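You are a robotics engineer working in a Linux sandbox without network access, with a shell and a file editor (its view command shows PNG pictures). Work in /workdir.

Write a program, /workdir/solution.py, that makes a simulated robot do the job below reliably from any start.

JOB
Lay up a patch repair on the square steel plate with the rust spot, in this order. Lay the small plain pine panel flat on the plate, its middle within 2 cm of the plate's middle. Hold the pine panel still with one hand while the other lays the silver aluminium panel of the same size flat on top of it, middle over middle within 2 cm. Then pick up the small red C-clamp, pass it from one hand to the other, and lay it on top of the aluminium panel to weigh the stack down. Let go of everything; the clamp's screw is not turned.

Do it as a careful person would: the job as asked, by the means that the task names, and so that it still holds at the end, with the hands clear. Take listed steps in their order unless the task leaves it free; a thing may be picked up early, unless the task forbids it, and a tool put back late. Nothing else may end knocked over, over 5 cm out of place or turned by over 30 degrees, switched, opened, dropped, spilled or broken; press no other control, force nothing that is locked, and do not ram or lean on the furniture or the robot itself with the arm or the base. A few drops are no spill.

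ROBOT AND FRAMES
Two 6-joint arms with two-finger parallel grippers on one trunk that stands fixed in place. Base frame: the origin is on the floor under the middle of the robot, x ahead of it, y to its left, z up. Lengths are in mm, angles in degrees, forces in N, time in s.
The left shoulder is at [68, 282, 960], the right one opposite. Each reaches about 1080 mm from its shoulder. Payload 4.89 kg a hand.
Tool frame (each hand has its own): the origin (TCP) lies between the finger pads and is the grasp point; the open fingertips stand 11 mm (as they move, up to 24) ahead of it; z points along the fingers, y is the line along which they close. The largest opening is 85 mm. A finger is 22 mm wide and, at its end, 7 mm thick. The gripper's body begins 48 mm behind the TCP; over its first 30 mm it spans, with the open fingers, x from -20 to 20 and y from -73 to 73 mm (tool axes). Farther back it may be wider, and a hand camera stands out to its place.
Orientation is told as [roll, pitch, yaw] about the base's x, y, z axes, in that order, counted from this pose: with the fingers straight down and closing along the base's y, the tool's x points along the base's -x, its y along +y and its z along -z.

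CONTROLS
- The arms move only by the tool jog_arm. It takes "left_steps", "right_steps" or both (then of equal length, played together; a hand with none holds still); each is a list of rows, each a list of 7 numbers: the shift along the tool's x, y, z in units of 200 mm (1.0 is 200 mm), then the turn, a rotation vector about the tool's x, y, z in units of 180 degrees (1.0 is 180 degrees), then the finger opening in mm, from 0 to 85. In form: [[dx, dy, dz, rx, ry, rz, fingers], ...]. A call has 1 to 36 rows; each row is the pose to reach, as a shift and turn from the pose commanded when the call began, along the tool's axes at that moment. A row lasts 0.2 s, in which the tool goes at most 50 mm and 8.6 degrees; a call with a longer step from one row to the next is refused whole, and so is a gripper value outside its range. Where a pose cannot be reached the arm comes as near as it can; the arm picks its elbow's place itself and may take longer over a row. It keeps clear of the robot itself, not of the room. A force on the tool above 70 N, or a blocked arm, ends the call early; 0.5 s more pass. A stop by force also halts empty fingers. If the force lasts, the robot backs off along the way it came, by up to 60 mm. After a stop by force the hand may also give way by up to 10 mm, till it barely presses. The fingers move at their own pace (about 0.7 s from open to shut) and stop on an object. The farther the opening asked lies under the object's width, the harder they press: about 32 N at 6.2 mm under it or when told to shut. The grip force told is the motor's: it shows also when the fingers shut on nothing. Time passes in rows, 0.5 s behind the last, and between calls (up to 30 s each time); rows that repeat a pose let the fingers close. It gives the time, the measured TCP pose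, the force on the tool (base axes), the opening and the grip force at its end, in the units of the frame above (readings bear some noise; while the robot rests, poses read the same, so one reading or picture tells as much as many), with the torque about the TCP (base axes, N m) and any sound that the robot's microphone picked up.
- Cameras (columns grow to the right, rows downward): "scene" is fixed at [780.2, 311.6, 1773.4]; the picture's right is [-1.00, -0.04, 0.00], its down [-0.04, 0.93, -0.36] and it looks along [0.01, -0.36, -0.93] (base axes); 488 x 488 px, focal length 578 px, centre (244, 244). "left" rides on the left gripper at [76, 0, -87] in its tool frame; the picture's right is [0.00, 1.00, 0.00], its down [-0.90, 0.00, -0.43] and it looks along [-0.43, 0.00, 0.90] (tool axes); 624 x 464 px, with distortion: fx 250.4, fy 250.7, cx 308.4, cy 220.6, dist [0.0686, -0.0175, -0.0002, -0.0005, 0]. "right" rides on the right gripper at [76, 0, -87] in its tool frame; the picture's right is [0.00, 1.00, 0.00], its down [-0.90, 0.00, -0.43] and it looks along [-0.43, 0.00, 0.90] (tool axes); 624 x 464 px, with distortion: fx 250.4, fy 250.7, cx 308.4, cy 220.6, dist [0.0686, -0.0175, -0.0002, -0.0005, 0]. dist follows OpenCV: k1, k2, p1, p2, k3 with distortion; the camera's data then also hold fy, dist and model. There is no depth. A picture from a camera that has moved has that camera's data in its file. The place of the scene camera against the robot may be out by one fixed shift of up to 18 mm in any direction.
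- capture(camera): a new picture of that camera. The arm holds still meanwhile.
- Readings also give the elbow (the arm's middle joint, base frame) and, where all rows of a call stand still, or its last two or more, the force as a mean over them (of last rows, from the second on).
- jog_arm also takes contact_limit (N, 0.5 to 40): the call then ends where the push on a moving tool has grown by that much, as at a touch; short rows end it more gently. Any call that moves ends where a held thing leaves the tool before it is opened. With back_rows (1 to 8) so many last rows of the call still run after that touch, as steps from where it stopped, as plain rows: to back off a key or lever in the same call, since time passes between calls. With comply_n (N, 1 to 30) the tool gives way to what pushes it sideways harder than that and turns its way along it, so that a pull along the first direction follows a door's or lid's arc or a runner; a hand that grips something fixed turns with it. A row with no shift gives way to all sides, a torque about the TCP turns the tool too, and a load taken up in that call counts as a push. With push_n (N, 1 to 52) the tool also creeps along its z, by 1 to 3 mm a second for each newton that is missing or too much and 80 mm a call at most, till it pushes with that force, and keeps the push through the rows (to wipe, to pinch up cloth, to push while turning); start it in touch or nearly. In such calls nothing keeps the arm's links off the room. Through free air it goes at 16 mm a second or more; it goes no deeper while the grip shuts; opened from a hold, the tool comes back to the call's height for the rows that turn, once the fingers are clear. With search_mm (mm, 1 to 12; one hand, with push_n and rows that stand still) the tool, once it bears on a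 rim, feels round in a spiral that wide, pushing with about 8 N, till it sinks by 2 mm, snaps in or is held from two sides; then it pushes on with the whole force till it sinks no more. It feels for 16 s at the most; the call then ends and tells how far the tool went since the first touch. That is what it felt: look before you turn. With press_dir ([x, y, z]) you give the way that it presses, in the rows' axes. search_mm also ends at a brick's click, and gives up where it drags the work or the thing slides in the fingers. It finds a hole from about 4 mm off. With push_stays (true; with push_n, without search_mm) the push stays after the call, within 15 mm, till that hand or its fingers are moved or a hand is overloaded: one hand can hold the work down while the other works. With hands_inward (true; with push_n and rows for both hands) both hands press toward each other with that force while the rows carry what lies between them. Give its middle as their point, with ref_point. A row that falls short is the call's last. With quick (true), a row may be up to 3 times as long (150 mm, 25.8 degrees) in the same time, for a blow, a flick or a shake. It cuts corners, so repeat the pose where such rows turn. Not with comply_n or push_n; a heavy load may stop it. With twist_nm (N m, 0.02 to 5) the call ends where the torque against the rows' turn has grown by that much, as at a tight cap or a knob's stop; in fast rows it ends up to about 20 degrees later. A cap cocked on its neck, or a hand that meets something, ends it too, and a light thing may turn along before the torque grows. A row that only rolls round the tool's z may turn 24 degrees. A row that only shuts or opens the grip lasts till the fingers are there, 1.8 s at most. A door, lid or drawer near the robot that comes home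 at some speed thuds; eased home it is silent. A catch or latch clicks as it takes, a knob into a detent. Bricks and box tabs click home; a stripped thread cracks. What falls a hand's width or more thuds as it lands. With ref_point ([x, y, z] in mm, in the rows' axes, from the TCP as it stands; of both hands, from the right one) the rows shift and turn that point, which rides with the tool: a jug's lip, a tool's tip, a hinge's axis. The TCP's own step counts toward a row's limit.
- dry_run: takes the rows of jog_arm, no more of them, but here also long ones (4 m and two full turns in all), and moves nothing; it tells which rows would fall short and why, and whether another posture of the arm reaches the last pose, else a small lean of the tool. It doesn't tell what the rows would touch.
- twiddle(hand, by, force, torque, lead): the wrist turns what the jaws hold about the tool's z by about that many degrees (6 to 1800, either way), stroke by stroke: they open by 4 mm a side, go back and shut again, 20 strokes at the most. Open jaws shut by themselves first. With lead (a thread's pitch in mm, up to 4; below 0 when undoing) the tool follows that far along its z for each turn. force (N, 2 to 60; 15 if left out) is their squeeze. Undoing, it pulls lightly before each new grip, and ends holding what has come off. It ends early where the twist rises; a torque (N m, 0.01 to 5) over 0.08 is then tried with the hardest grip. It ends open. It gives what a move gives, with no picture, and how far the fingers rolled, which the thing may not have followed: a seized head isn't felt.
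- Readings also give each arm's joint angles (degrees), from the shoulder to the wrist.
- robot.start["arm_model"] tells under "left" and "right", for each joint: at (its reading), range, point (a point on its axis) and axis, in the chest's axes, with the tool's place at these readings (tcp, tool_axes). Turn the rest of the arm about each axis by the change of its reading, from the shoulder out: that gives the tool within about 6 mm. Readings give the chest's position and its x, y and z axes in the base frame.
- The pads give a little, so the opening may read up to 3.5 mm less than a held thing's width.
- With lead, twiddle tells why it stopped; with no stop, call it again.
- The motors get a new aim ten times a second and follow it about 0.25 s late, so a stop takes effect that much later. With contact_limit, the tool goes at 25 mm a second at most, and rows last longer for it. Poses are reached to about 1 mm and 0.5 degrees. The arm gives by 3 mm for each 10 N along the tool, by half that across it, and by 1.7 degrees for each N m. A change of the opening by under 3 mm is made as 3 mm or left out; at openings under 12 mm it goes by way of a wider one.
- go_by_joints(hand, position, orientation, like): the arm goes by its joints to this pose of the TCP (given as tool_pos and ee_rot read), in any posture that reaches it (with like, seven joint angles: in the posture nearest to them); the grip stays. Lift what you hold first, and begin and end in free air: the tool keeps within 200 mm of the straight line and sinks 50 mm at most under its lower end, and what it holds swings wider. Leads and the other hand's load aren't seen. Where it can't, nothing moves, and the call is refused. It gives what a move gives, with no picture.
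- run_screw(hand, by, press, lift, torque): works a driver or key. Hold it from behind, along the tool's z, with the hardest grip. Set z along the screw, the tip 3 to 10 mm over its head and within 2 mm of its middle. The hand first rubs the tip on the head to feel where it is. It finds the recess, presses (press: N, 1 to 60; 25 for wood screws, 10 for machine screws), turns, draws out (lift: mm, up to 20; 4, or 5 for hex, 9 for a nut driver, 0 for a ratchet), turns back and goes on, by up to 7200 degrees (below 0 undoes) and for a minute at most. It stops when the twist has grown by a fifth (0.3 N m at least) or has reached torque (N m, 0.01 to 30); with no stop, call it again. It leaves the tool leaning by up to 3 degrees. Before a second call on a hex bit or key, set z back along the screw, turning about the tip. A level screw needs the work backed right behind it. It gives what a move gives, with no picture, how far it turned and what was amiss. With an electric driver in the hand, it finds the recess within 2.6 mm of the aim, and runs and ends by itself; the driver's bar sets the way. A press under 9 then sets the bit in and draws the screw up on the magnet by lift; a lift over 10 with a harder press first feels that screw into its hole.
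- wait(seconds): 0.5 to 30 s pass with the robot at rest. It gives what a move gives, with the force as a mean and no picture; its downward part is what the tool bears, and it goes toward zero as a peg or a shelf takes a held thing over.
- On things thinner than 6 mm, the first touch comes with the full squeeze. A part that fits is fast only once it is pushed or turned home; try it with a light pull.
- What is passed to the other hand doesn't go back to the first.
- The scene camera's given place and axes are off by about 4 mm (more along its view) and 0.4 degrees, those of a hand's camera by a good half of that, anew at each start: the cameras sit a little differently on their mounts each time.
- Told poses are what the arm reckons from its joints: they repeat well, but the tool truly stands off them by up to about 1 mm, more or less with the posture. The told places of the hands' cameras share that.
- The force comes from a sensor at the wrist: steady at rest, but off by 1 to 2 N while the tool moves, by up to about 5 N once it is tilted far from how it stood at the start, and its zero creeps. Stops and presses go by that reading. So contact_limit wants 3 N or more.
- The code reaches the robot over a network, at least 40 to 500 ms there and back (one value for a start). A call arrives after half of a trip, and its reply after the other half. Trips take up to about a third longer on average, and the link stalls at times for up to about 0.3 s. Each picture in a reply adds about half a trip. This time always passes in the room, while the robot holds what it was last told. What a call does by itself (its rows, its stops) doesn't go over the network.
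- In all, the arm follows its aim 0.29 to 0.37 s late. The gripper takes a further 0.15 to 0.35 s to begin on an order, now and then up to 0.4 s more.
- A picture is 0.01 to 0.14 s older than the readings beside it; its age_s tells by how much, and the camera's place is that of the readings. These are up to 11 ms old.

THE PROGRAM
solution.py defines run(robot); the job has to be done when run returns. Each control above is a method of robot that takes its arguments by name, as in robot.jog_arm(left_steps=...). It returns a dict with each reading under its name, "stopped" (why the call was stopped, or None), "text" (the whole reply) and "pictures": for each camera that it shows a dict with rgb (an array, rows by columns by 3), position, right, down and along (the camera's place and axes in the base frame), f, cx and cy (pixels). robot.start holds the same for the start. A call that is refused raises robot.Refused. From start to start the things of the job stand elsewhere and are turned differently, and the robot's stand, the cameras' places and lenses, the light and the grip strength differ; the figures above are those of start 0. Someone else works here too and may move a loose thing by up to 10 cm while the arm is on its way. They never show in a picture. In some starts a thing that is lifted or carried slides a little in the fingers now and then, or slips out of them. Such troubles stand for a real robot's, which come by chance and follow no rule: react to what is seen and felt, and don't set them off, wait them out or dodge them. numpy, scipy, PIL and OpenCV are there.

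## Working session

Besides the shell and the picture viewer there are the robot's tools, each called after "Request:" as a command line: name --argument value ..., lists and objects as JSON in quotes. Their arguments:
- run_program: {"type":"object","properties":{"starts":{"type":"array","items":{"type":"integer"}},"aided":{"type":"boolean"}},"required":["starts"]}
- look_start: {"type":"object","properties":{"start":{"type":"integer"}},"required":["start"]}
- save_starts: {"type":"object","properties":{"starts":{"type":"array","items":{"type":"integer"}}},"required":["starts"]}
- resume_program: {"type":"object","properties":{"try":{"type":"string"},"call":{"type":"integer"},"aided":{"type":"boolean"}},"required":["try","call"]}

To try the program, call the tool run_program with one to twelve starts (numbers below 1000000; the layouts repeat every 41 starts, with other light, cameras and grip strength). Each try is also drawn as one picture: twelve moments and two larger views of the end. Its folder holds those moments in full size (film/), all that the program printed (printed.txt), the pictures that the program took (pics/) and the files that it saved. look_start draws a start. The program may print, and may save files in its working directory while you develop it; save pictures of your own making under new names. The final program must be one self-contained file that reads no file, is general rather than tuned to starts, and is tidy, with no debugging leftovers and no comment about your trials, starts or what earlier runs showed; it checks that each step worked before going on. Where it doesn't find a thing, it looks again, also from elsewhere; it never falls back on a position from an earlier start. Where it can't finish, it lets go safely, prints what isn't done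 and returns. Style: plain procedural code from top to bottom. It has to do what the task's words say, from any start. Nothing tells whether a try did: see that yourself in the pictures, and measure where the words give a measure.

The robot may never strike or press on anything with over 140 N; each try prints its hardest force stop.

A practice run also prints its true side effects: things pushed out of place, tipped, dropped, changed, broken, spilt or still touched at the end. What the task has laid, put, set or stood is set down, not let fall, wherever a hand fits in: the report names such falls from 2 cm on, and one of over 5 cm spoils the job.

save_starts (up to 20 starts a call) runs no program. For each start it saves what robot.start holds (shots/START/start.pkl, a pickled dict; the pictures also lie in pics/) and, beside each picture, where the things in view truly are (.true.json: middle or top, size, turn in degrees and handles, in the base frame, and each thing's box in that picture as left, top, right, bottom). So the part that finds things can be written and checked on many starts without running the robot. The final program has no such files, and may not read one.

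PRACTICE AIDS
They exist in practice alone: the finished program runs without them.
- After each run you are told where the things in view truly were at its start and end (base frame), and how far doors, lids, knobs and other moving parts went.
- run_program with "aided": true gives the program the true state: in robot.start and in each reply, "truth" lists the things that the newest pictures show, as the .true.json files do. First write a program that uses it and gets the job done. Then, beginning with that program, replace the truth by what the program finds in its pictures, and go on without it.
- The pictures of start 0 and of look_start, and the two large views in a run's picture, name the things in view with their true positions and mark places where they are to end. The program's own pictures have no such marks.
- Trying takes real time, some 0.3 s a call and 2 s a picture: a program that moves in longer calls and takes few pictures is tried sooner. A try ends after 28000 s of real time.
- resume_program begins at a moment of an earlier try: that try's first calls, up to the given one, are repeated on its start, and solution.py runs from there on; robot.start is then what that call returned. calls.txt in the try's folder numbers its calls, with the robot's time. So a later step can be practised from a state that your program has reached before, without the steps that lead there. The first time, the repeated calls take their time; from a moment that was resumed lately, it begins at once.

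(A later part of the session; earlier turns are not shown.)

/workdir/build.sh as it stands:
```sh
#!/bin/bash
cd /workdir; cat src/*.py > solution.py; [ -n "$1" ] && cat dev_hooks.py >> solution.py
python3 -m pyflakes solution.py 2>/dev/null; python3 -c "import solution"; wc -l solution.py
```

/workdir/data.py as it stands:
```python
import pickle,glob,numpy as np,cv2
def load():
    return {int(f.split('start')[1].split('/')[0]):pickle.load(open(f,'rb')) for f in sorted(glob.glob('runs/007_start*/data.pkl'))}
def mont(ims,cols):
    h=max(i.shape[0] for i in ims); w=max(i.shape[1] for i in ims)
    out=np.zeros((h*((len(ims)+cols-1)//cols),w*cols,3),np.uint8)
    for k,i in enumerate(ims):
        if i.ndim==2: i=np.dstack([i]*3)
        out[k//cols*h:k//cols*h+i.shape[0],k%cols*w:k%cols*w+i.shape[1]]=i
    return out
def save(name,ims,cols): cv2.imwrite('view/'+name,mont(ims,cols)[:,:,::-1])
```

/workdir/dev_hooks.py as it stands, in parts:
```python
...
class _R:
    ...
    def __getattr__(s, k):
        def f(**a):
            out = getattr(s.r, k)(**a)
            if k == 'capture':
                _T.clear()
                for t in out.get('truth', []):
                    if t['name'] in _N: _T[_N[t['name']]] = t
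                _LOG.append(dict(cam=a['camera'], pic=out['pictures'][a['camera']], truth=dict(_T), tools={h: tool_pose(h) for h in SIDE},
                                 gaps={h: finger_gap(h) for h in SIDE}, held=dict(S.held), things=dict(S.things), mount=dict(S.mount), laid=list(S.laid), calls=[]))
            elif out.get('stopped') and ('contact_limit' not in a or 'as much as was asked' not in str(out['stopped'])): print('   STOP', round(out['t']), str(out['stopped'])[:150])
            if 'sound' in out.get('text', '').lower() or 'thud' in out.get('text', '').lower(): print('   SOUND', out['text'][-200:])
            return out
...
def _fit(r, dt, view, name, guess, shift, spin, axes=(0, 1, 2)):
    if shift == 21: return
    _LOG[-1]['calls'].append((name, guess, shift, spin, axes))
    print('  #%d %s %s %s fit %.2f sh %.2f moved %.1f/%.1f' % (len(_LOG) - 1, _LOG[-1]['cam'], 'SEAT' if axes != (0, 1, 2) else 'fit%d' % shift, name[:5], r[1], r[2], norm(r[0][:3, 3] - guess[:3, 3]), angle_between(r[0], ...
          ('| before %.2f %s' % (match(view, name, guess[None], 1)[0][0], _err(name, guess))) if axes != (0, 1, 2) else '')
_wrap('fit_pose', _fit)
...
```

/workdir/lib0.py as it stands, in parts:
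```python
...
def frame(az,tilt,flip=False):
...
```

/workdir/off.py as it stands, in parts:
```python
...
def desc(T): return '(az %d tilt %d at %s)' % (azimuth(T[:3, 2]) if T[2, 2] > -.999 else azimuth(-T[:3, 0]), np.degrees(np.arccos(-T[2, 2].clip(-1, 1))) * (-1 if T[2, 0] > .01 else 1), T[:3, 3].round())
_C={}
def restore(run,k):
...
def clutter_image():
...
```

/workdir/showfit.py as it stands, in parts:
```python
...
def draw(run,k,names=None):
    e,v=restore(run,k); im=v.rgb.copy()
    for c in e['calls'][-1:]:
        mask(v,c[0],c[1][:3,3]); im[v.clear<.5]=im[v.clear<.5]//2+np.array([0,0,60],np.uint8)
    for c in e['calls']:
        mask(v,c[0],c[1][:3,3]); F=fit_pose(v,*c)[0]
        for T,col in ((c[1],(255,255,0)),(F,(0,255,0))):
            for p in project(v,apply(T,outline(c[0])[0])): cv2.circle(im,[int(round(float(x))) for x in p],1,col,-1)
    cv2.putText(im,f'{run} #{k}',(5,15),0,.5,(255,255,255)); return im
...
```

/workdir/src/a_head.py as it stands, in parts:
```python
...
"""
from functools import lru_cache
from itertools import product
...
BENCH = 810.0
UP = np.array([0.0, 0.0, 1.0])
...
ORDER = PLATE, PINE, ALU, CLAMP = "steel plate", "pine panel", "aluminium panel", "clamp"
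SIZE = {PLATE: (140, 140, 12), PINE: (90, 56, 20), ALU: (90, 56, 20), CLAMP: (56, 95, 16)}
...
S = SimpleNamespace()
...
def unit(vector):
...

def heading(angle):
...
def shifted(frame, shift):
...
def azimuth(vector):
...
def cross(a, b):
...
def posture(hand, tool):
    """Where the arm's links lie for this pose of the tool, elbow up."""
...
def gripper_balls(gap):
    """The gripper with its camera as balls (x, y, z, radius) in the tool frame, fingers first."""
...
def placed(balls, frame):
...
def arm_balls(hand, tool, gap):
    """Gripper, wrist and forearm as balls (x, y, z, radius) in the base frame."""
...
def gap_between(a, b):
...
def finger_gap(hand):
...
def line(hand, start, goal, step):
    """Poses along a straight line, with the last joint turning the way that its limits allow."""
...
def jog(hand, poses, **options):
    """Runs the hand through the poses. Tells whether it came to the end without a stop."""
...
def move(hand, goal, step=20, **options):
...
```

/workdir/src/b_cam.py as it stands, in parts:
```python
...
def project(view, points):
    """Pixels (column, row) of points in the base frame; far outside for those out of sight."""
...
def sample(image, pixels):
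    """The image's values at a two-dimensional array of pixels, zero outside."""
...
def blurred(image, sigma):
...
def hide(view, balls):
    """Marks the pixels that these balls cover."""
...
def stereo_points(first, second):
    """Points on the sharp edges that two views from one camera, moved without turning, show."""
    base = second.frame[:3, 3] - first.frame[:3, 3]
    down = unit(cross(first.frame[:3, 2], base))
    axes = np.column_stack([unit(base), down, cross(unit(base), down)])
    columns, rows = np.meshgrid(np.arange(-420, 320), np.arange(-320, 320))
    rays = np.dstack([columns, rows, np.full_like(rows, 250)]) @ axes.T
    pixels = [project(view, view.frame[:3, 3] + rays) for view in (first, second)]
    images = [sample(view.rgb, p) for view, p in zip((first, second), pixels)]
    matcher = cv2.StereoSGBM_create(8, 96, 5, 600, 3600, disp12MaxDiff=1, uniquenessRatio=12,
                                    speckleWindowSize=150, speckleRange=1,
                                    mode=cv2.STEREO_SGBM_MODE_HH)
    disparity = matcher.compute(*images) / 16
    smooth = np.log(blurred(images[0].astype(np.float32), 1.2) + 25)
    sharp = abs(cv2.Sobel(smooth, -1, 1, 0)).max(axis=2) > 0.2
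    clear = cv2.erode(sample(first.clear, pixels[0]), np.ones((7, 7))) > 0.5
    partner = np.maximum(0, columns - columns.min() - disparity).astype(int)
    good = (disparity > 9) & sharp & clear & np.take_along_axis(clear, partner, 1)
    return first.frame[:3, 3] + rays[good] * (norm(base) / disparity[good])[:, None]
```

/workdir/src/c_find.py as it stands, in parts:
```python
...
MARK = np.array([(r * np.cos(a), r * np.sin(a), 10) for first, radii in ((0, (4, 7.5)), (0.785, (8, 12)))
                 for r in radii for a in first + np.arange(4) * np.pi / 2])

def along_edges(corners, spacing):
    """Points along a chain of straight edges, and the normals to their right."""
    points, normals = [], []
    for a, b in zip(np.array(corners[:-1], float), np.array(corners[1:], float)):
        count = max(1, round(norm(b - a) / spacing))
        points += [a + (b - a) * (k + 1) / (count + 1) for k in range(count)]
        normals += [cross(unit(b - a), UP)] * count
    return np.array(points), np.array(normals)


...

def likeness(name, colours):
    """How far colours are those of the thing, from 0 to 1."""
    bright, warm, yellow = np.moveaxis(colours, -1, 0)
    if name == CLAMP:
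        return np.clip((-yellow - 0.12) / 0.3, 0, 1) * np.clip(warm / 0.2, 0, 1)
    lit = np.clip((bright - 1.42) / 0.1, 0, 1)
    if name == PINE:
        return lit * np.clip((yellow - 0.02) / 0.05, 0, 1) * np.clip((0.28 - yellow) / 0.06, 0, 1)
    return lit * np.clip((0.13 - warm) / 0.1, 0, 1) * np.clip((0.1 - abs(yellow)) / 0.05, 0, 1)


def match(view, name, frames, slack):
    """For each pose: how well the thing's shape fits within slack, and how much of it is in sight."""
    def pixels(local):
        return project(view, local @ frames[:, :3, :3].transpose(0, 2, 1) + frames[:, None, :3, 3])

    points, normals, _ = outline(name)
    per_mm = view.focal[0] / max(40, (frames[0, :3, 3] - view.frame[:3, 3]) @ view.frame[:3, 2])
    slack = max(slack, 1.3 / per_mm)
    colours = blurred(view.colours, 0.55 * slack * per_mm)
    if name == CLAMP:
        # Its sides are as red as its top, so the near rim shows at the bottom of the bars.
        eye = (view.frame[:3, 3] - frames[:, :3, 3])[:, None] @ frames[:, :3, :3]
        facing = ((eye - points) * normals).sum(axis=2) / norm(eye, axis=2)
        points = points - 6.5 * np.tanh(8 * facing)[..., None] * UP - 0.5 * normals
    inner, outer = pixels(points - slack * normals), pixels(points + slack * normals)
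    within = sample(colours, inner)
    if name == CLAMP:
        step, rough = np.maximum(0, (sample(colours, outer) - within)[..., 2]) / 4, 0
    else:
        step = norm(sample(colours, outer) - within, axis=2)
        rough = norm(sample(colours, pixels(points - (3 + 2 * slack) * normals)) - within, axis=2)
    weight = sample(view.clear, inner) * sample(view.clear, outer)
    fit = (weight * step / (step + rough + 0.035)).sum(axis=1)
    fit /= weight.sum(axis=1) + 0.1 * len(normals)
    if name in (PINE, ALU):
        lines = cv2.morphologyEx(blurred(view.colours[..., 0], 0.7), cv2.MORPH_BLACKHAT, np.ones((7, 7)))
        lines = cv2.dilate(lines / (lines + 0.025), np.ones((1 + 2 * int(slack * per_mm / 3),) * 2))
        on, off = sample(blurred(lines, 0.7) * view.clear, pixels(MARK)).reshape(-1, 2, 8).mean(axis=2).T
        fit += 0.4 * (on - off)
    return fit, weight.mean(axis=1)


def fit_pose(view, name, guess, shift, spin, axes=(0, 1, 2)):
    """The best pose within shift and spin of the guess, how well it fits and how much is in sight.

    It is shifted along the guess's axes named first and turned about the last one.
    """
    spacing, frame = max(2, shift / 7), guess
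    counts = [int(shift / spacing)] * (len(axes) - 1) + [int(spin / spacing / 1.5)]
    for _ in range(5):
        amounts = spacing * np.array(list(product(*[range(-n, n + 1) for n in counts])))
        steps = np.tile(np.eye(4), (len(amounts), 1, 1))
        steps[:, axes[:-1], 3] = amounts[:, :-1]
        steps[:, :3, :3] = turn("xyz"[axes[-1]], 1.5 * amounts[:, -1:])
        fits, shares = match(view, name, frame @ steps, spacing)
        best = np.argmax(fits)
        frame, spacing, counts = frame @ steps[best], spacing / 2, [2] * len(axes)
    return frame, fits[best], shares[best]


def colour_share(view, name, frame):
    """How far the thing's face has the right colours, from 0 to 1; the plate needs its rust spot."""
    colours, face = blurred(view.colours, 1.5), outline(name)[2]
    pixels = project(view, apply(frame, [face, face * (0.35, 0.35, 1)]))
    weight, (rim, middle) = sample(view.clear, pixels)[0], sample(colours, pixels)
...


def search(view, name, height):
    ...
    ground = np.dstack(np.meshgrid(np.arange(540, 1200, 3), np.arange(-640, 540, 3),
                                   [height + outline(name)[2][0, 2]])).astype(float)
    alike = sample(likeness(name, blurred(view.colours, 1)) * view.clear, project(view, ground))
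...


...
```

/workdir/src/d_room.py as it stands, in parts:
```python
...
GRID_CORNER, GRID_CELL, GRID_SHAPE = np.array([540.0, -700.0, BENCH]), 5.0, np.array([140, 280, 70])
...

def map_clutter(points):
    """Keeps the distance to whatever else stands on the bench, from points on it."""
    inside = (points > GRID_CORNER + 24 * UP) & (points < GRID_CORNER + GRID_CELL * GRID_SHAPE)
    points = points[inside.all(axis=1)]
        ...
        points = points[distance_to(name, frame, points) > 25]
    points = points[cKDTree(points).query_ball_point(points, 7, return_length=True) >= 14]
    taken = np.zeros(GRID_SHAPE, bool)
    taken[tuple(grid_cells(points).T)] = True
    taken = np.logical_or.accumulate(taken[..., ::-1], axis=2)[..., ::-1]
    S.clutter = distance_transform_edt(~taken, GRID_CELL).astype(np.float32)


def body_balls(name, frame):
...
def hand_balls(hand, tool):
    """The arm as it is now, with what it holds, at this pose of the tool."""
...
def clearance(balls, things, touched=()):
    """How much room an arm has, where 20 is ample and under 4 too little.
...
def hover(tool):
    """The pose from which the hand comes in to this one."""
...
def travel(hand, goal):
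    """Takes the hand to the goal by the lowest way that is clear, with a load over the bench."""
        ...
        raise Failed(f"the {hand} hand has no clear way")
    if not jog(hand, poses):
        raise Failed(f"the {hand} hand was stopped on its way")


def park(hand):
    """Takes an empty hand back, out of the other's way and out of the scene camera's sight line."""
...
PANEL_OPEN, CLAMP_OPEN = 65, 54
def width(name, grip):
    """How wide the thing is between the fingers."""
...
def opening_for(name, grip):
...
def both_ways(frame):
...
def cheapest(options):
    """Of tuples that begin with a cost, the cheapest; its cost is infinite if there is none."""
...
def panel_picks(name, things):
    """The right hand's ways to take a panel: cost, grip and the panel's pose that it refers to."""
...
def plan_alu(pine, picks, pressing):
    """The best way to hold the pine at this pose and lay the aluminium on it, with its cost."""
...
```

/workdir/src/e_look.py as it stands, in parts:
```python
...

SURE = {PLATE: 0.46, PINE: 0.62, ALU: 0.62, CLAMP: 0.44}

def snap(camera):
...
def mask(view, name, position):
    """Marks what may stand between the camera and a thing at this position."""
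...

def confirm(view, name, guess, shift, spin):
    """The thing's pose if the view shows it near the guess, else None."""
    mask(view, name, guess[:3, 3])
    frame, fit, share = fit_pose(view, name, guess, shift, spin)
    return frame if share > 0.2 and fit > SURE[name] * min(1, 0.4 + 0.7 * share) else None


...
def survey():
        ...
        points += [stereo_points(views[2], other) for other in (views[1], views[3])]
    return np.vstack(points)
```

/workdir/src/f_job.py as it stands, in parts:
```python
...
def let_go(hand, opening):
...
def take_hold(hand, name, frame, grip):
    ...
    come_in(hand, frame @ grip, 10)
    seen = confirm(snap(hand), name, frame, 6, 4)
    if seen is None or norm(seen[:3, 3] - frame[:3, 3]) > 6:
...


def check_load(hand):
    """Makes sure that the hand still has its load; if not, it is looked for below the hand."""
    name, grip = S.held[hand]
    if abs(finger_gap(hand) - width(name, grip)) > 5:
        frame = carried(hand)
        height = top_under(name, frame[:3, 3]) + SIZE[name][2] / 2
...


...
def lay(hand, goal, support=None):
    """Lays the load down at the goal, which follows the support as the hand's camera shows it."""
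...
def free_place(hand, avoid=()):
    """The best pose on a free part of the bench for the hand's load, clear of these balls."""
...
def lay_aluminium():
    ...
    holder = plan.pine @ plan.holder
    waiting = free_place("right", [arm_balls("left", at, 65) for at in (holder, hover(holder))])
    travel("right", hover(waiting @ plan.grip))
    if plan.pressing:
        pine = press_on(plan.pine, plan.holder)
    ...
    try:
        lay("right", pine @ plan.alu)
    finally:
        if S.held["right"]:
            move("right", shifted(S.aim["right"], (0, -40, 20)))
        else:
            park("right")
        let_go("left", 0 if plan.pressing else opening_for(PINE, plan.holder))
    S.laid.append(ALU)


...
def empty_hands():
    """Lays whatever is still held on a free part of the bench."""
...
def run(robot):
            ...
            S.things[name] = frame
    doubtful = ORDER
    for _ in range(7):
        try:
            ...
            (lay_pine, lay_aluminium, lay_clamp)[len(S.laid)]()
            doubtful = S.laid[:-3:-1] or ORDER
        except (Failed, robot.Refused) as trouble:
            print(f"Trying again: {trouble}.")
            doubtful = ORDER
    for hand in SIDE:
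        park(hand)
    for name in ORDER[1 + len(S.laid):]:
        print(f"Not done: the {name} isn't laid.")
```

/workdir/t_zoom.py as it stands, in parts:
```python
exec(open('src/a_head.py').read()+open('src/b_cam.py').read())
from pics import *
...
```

View /workdir/view/a.png

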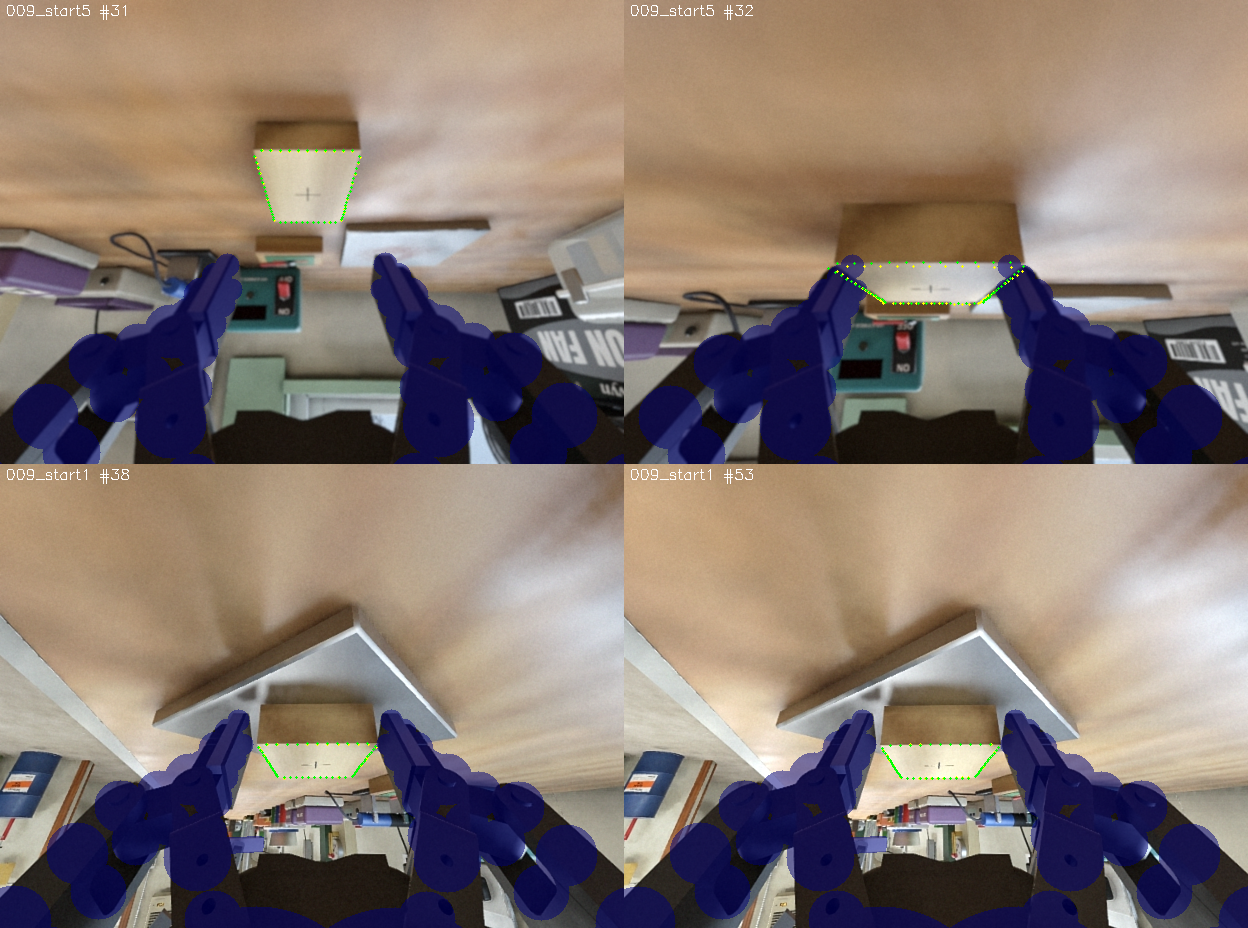

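```bash
cd /workdir && cp -r src src_v1 && python3 - <<'E'
p='/workdir/src/c_find.py'; s=open(p).read()
a=s.index('def along_edges('); b=s.index('def likeness(')
s=s[:a]+'''def face_edges(corners, facing, spacing):
    """Points round a face as rows of three vectors: place, way out over the edge, face's normal.

    The way out is as long as the next edge, which tells how broad the face is there.
    """
    corners, rows = np.array(corners, float), []
    for a, b, c in zip(corners, np.roll(corners, -1, 0), np.roll(corners, -2, 0)):
        count = max(2, round(norm(b - a) / spacing))
        out = cross(unit(b - a), facing) * norm(c - b)
        rows += [(a + (b - a) * (k + 1) / (count + 1), out, facing) for k in range(count)]
    return rows


@lru_cache(maxsize=None)
def outline(name, sides=False):
    """The edges of a thing's top, and of a panel's sides if asked for, in the thing's own frame."""
    if name == CLAMP:
        chain = [(12.5, 38.5), (12.5, 47.5), (-28, 47.5), (-28, -22.5), (12.5, -22.5),
                 (12.5, -13.5), (-19, -13.5), (-19, 38.5)]
        return np.array(face_edges([(a, b, 0) for a, b in chain], UP, 6))
    bevel = 1.7 if name == PLATE else 0
    x, y, z = np.array(SIZE[name]) / 2 - (bevel, bevel, 0)
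    top = np.array([(x, y, z), (-x, y, z), (-x, -y, z), (x, -y, z)])
    rows = face_edges(top, UP, (x + y) / 14)
    for a, b in zip(top, np.roll(top, -1, 0)) if sides and name != PLATE else ():
        rows += face_edges([b, a, a - 2 * z * UP, b - 2 * z * UP], cross(unit(b - a), UP), 8)
    return np.array(rows)


def face_points(name):
    if name == CLAMP:
        return np.array([(-23.5, y, 0) for y in range(-14, 40, 9)] + list(product((-12, 0, 8), (43, -18), [0])))
    return outline(name)[::3, 0] * (0.75, 0.75, 1)


'''+s[b:]
a=s.index('def match('); b=s.index('def fit_pose(')
s=s[:a]+'''def match(view, name, frames, slack):
    """For each pose: how well the thing's shape fits within slack, and how much of it is in sight."""
    def pixels(local):
        return project(view, local @ frames[:, :3, :3].transpose(0, 2, 1) + frames[:, None, :3, 3])

    eye = (view.frame[:3, 3] - frames[:, :3, 3])[:, None] @ frames[:, :3, :3]
    edges, middle = outline(name, slack < 2.5), len(frames) // 2
    edges = edges[(((eye[middle] - edges[:, 0]) * edges[:, 2]).sum(axis=1) > 0) | (edges[:, 2, 2] > 0)]
    points, breadth, facing = edges[:, 0], norm(edges[:, 1], axis=1), edges[:, 2]
    out, ray = edges[:, 1] / breadth[:, None], eye - points
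    above, beyond = (ray * facing).sum(axis=2, keepdims=True), (ray * out).sum(axis=2, keepdims=True)
    across = (above * out - beyond * facing) / np.hypot(above, beyond)
    per_mm = view.focal[0] / max(40, (frames[middle, :3, 3] - view.frame[:3, 3]) @ view.frame[:3, 2])
    slack = max(slack, 1.3 / per_mm)
    colours = blurred(view.colours, 0.55 * slack * per_mm)
    if name == CLAMP:
        # Its sides are as red as its top, so the near rim shows at the bottom of the bars.
        points = points - 6.5 * np.tanh(8 * beyond / norm(ray, axis=2, keepdims=True)) * UP - 0.5 * out
    inner, outer = pixels(points - slack * across), pixels(points + slack * across)
    within = sample(colours, inner)
    if name == CLAMP:
        step, rough, worth = np.maximum(0, (sample(colours, outer) - within)[..., 2]) / 4, 0, np.ones(len(edges))
    else:
        step = norm(sample(colours, outer) - within, axis=2)
        rough = norm(sample(colours, pixels(points - (3 + 2 * slack) * across)) - within, axis=2)
        worth = np.clip(breadth * (above / np.hypot(above, beyond))[middle, :, 0] / 8 - 0.8, 0, 1)
    weight = worth * sample(view.clear, inner) * sample(view.clear, outer) / max(1, worth.sum())
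    score, share = (weight * step / (step + rough + 0.035)).sum(axis=1), weight.sum(axis=1)
    total = share + 0.1
    if name in (PINE, ALU):
        lines = cv2.morphologyEx(blurred(view.colours[..., 0], 0.7), cv2.MORPH_BLACKHAT, np.ones((7, 7)))
        lines = cv2.dilate(lines / (lines + 0.025), np.ones((1 + 2 * int(slack * per_mm / 3),) * 2))
        mark = pixels(MARK)
        on, off = sample(blurred(lines, 0.7), mark).reshape(-1, 2, 8).mean(axis=2).T
        shown = sample(view.clear, mark).min(axis=1) * np.clip(unit(eye[middle, 0] - 10 * UP)[2] - 0.25, 0, 0.35)
        score, total = score + shown * 1.15 * (on - off), total + shown
    return score / total, share


'''+s[b:]
s=s.replace("blurred(view.colours, 1.5), outline(name)[2]","blurred(view.colours, 1.5), face_points(name)")
s=s.replace("[height + outline(name)[2][0, 2]]","[height + face_points(name)[0, 2]]")
open(p,'w').write(s)
E
sed -i 's/outline(c\[0\])\[0\]/outline(c[0],True)[:,0]/' showfit.py
cat > t_refit.py <<'E'
from off import *
import collections
R=collections.defaultdict(list); rng=np.random.default_rng(0)
for run in sys.argv[1:]:
  for path in sorted(glob.glob(f'/workdir/runs/{run}*/log.pkl')):
    restore(path,0)
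    for k in range(len(_C[path][0]) if False else len(__import__('off')._C[path][0])):
        e,v=restore(path,k)
        for n,g,sh,sp,ax in e['calls']:
            t=e['truth'].get(n)
            if t is None: continue
            p={PLATE:90,CLAMP:360}.get(n,180)
            mask(v,n,g[:3,3]); t0=time.time(); F,fit,share=fit_pose(v,n,g,sh,sp,ax); dt=time.time()-t0
            er=F[:3,3]-t['centre']; ey=(azimuth(F[:3,0])-t['yaw']+p/2)%p-p/2
            if norm(g[:3,3]-t['centre'])>sh+4: tag='MOVED'
            else: tag='SEAT' if ax!=(0,1,2) else 'fit%d'%sh
            a=rng.uniform(0,360); bad=fit_pose(v,n,shifted(g,heading(a)*(sh+rng.uniform(8,50))),sh,sp,ax)
            cov=n in e['laid'][:-1] or (n==ALU and e['held']['right'] is None and 0)
            R[tag,n[:5]+('*' if cov else '')].append((fit,share,bad[1]*(norm(bad[0][:3,3]-F[:3,3])>6)*(bad[2]>.2),norm(er[:2]),abs(er[2]),abs(ey),abs(np.degrees(np.arccos(min(1,F[2,2])))-t['tilt']),dt))
            if tag!='MOVED' and (norm(er)>4.5 or fit<.47): print(path.split('/')[3],k,tag,n[:5],'fit %.2f sh %.2f'%(fit,share),er,round(ey,1))
np.set_printoptions(precision=2)
for k,a in sorted(R.items()):
    a=np.array(a); print(k,len(a),'fit',np.percentile(a[:,0],[0,50]),'share',a[:,1].min().round(2),'bad',np.percentile(a[:,2],[90,100]),'err mean',a[:,3:7].mean(0),'max',a[:,3:7].max(0))
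E
OMP_NUM_THREADS=1 python3 t_refit.py 009 & OMP_NUM_THREADS=1 python3 t_search.py hand | tail -8; wait
```

```text
009_start5 14 fit6 pine  fit 0.49 sh 0.68 [-5.1  0.8  0. ] 5.8
009_start5 20 fit6 pine  fit 0.49 sh 0.68 [-4.8  0.9  0. ] 5.4
009_start5 32 fit6 pine  fit 0.50 sh 0.68 [-4.5  0.8  0. ] 5.3
('SEAT', 'alumi') 3 fit [0.61 0.65] share 0.79 bad [0.35 0.37] err mean [1.13 1.83 0.48 0.39] max [2.12 2.21 0.74 0.84]
('SEAT', 'pine ') 1 fit [0.57 0.57] share 0.86 bad [0.28 0.28] err mean [0.98 1.3  0.   0.49] max [0.98 1.3  0.   0.49]
('fit12', 'alumi') 5 fit [0.66 0.67] share 1.0 bad [0.27 0.27] err mean [1.01 0.   0.54 0.  ] max [1.27 0.   0.94 0.  ]
('fit12', 'pine ') 12 fit [0.54 0.56] share 1.0 bad [0.33 0.33] err mean [1.58 0.   0.2  0.  ] max [2.35 0.   0.59 0.  ]
('fit12', 'steel') 1 fit [0.65 0.65] share 0.62 bad [0.39 0.39] err mean [1.   0.   0.01 0.  ] max [1.   0.   0.01 0.  ]
('fit24', 'alumi') 12 fit [0.6  0.62] share 1.0 bad [0.38 0.4 ] err mean [0.67 0.   0.26 0.  ] max [1.54 0.   0.73 0.  ]
('fit24', 'clamp') 12 fit [0.68 0.7 ] share 1.0 bad [0.23 0.24] err mean [0.81 0.   0.4  0.  ] max [1.31 0.   0.68 0.  ]
('fit24', 'pine ') 13 fit [0.59 0.62] share 1.0 bad [0.33 0.34] err mean [0.75 0.   0.26 0.  ] max [1.73 0.   0.59 0.  ]
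('fit24', 'steel') 12 fit [0.64 0.65] share 0.93 bad [0.4  0.44] err mean [1.21 0.   0.29 0.  ] max [1.52 0.   0.38 0.  ]
('fit6', 'alumi') 5 fit [0.62 0.63] share 0.87 bad [0.29 0.31] err mean [0.92 0.   0.43 0.  ] max [1.14 0.   0.73 0.  ]
('fit6', 'pine ') 12 fit [0.48 0.51] share 0.67 bad [0.38 0.39] err mean [3.18 0.   2.41 0.  ] max [5.17 0.   5.79 0.  ]
('ster', 'pine panel') 13 of 14 good q [ 0.  45.2 54.1] bad [35.9 44.6 46.3] dt 1.36 err [0.  0.5 0.2] [1.2 1.2 0.4]
('ster', 'steel plate') 23 of 23 good q [67.2 68.3 71.3] bad [22.3 41.9 46.8] dt 0.68 err [-1.2  0.3 -0. ] [1.5 1.8 0.5]
('ster', 'aluminium panel') 14 of 14 good q [54.8 58.6 65.6] bad [38.2 46.8 50.3] dt 1.36 err [-0.2  0.6  0.5] [1.  1.4 0.6]
('ster', 'clamp') 18 of 18 good q [56.2 60.7 65.2] bad [38.5 48.9 57.5] dt 1.75 err [ 0.6 -0.1  0.5] [2.1 2.  1.7]
('look', 'pine panel') 19 of 19 good q [48.6 61.  66.8] bad [33.1 41.3 48.2] dt 1.38 err [ 0.2 -0.1 -0. ] [0.5 0.8 0.2]
('look', 'steel plate') 23 of 24 good q [ 0.  65.2 69.6] bad [27.8 42.8 46.2] dt 0.70 err [-0.4 -0.3  0.1] [0.9 1.2 0.4]
('look', 'aluminium panel') 16 of 16 good q [58.2 62.8 69.2] bad [41.  49.1 55.2] dt 1.40 err [ 0.3 -0.5  0. ] [0.6 1.  0.3]
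('look', 'clamp') 18 of 18 good q [53.  54.9 65.6] bad [30.1 42.5 50.2] dt 1.67 err [ 0.3  0.1 -0.1] [1.2 1.3 1.5]
```

```bash
cd /workdir && python3 showfit.py 009_start5:14,20 009_start1:20,30
```

```text
(no output)
```

View /workdir/view/a.png

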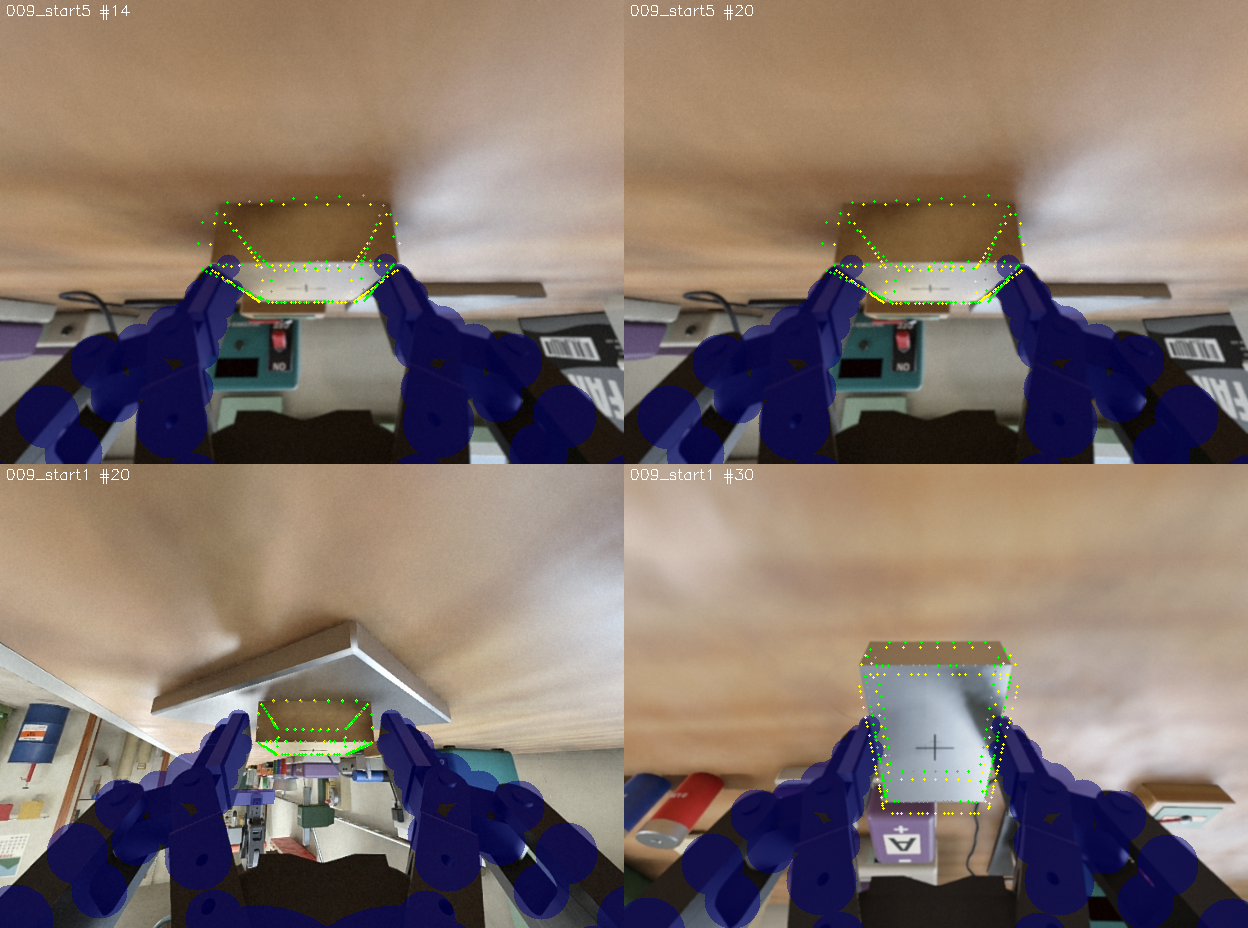

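```bash
cd /workdir && cat > t1.py <<'E'
from off import *
e,v=restore('009_start1',50)
picks = panel_picks(ALU, S.things)
cost, plan = cheapest(plan_alu(pine, picks, pressing) for pine in both_ways(S.things[PINE]) for pressing in (False, True))
e,v=restore('009_start1',53); S.reading['left_finger_gap']=56
g=hover(plan.pine@plan.alu@plan.grip); print(cost,desc(g),posture('right',g).roll,desc(S.aim['right']))
other=hand_balls('left',S.aim['left'])
for T in [S.aim['right']]+line('right',S.aim['right'],g,35):
    p=posture('right',T); b=hand_balls('right',T); print(desc(T),round(p.stretch),round(p.roll),p.reachable,round(clearance(b,S.things)),round(gap_between(b,other)))
save('a.png',[clutter_image()],1)
E
python3 t1.py
```

```text
0.5606568870318192 (az 110 tilt 9 at [840. -22. 945.]) -95.18030421592047 (az 0 tilt 9 at [ 839. -440.  913.])
(az 0 tilt 9 at [ 839. -440.  913.]) 650 -12 True 67 410
(az 3 tilt 9 at [ 839. -414.  915.]) 654 -17 True 46 387
(az 7 tilt 8 at [ 839. -388.  917.]) 659 -22 True 22 362
(az 12 tilt 7 at [ 839. -361.  919.]) 665 -28 True 4 339
(az 19 tilt 6 at [ 839. -335.  921.]) 671 -33 True 7 317
(az 26 tilt 6 at [ 839. -309.  923.]) 678 -38 True -3 292
(az 35 tilt 6 at [ 839. -283.  925.]) 686 -43 True 4 265
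(az 45 tilt 5 at [ 839. -257.  927.]) 694 -48 True -3 238
(az 55 tilt 5 at [ 840. -231.  929.]) 703 -54 True -18 213
(az 65 tilt 5 at [ 840. -205.  931.]) 713 -59 True -5 188
(az 75 tilt 6 at [ 840. -179.  933.]) 723 -64 True 19 165
(az 83 tilt 6 at [ 840. -153.  935.]) 734 -69 True 41 143
(az 91 tilt 7 at [ 840. -127.  937.]) 745 -74 True 64 120
(az 97 tilt 7 at [ 840. -100.  939.]) 756 -80 True 63 98
(az 102 tilt 8 at [840. -74. 941.]) 769 -85 True 62 75
(az 106 tilt 9 at [840. -48. 943.]) 781 -90 True 53 51
(az 110 tilt 9 at [840. -22. 945.]) 794 -95 True 54 28
```

View /workdir/view/a.png

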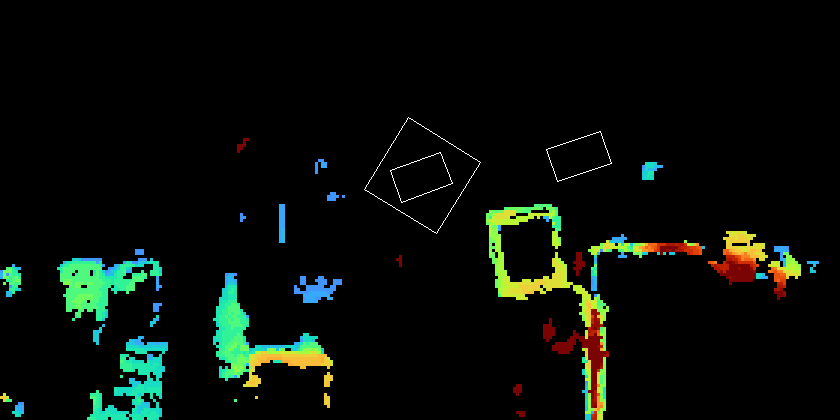

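```bash
cd /workdir && cat > t2.py <<'E'
from off import *
run=sys.argv[1]; ims=[]
for k0 in (0,4):
    V=[]
    for k in range(k0,k0+4):
        e,v=restore(run,k); c=e['cam']; hide(v,placed(gripper_balls(85),e['tools'][c])); V.append(v)
    for o in (1,3):
        P=stereo_points(V[2],V[o]); P=P[(P[:,2]>834)&(P[:,0]<1240)]
        im=V[2].rgb.copy()
        px=project(V[2],P).round().astype(int); ok=(px>=0).all(1)&(px<[624,464]).all(1)
        col=cv2.applyColorMap(np.clip((P[ok,2]-810)*1.6,0,255).astype(np.uint8),cv2.COLORMAP_TURBO)[:,0,::-1]
        im[px[ok,1],px[ok,0]]=col; ims.append(im)
    ims.append(V[0].rgb)
save('a.png',ims,3)
E
python3 t2.py 009_start1
```

```text
(no output)
```

View /workdir/view/a.png

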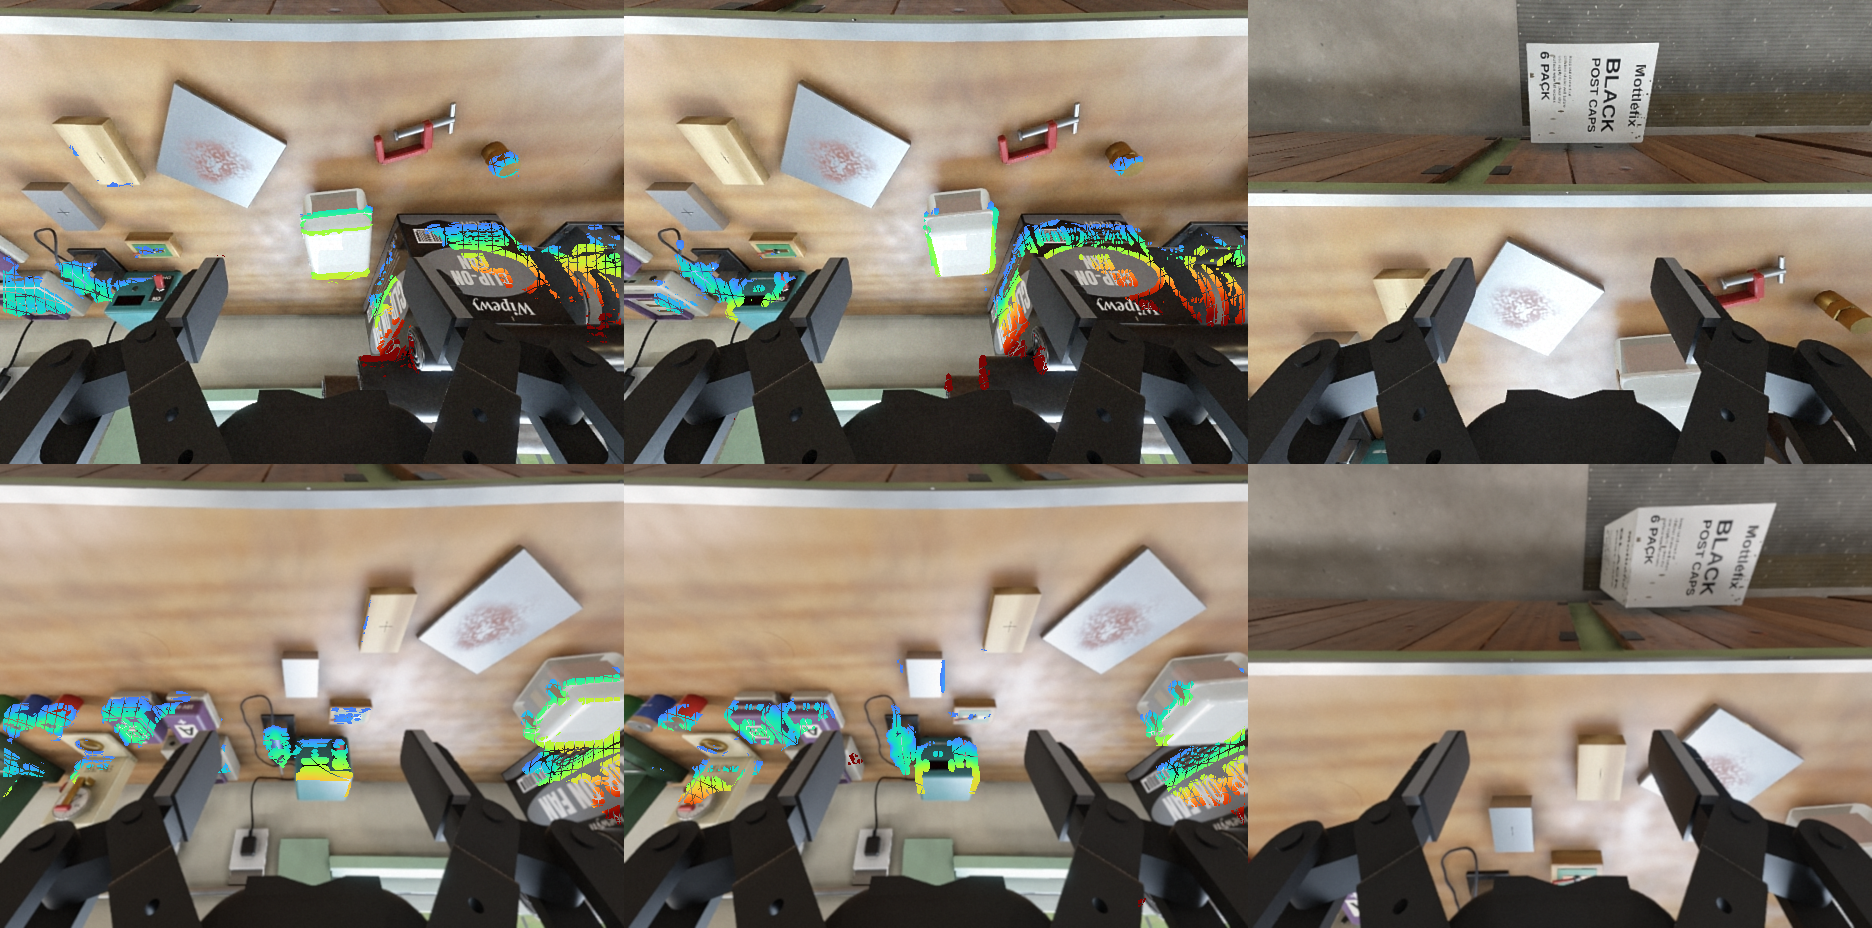

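```bash
cd /workdir && python3 - <<'E'
def sub(p,*pairs):
    p='/workdir/'+p; s=open(p).read()
    for a,b in zip(pairs[::2],pairs[1::2]):
        assert s.count(a)==1,(p,a,s.count(a)); s=s.replace(a,b)
    open(p,'w').write(s)
open('/workdir/ed.py','w').write('''def sub(p,*pairs):
    p='/workdir/'+p; s=open(p).read()
    for a,b in zip(pairs[::2],pairs[1::2]):
        assert s.count(a)==1,(p,a,s.count(a)); s=s.replace(a,b)
    open(p,'w').write(s)
''')
sub('src/b_cam.py','''    partner = np.maximum(0, columns - columns.min() - disparity).astype(int)
    good = (disparity > 9) & sharp & clear & np.take_along_axis(clear, partner, 1)
''','''    partner = np.maximum(0, columns - columns.min() - disparity).astype(int)
    good = (disparity > 9) & sharp & clear & np.take_along_axis(clear, partner, 1)
    for usual in (20, 35, 50):
        good &= np.roll(clear, usual, axis=1)
''')
sub('src/a_head.py','from functools import lru_cache','from contextlib import suppress\nfrom functools import lru_cache')
sub('src/e_look.py','SURE = {PLATE: 0.46, PINE: 0.62, ALU: 0.62, CLAMP: 0.44}','SURE = {PLATE: 0.5, PINE: 0.45, ALU: 0.45, CLAMP: 0.44}',
'def confirm(view, name, guess, shift, spin):','def confirm(view, name, guess, shift, spin, axes=(0, 1, 2)):',
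'fit_pose(view, name, guess, shift, spin)','fit_pose(view, name, guess, shift, spin, axes)',
'share > 0.2 and fit > SURE[name] * min(1, 0.4 + 0.7 * share)','share > 0.15 and fit > SURE[name] * 1.1 * share / (share + 0.1)')
sub('src/f_job.py','confirm(snap(hand), name, frame, 6, 4)','confirm(snap(hand), name, frame, 4, 3, (0, 1, 2, 2))',
'''    waiting = free_place("right", [arm_balls("left", at, 65) for at in (holder, hover(holder))])
    travel("right", hover(waiting @ plan.grip))
''','''    aside = free_place("right", [arm_balls("left", at, PANEL_OPEN) for at in (holder, hover(holder))])
    travel("right", hover(aside @ plan.grip))
''','''        lay("right", pine @ plan.alu)
    finally:
        if S.held["right"]:
            move("right", shifted(S.aim["right"], (0, -40, 20)))
        else:
            park("right")
        let_go("left", 0 if plan.pressing else opening_for(PINE, plan.holder))
    S.laid.append(ALU)
''','''        lay("right", pine @ plan.alu)
        S.laid.append(ALU)
    finally:
        with suppress(Failed):
            travel("right", hover(aside @ plan.grip))
        let_go("left", 0 if plan.pressing else PANEL_OPEN)
''','''    doubtful = ORDER
    for _ in range(7):''','''    doubtful = everything = PLATE, CLAMP, ALU, PINE
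    for _ in range(7):''','''            map_clutter(points)
            if len''','''            points = map_clutter(points)
            if len''','''doubtful = S.laid[:-3:-1] or ORDER''','''doubtful = everything if len(S.laid) in (0, 3) else S.laid[::-1]''',
'''            print(f"Trying again: {trouble}.")
            doubtful = ORDER
''','''            print(f"Trying again: {trouble}.")
            doubtful = everything
    with suppress(Failed):
        empty_hands()
''','''    if abs(finger_gap(hand) - width(name, grip)) > 5:
''','''    if abs(finger_gap(hand) - width(name, grip)) > 5 or "left the tool" in str(S.reading["stopped"]):
''')
sub('src/d_room.py','''    S.clutter = distance_transform_edt(~taken, GRID_CELL).astype(np.float32)
''','''    S.clutter = distance_transform_edt(~taken, GRID_CELL).astype(np.float32)
    return points
''','''    if not jog(hand, poses):
''','''    if not jog(hand, poses):
        if S.held[hand]:
            check_load(hand)
''','''    points = points[cKDTree(points).query_ball_point(points, 7, return_length=True) >= 14]
''','')
sub('src/e_look.py','''    return np.vstack(points)
''','''    points = np.vstack(points)
    points = points[points[:, 2] > BENCH + 24]
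    return points[cKDTree(points).query_ball_point(points, 7, return_length=True) >= 14]
''')
sub('src/d_room.py','(points > GRID_CORNER + 24 * UP)','(points > GRID_CORNER)')
sub('dev_hooks.py',"str(out['stopped'])[:150])","str(out['stopped'])[:150], out['left_finger_gap'], out['right_finger_gap'])",
"'SEAT' if axes != (0, 1, 2) else","'SEAT' if shift == 14 else","if axes != (0, 1, 2) else '')","if shift == 14 else '')")
sub('t_refit.py',"'SEAT' if ax!=(0,1,2) else","'SEAT' if sh==14 else")
E
./build.sh dev
```

```text
1253 solution.py
```

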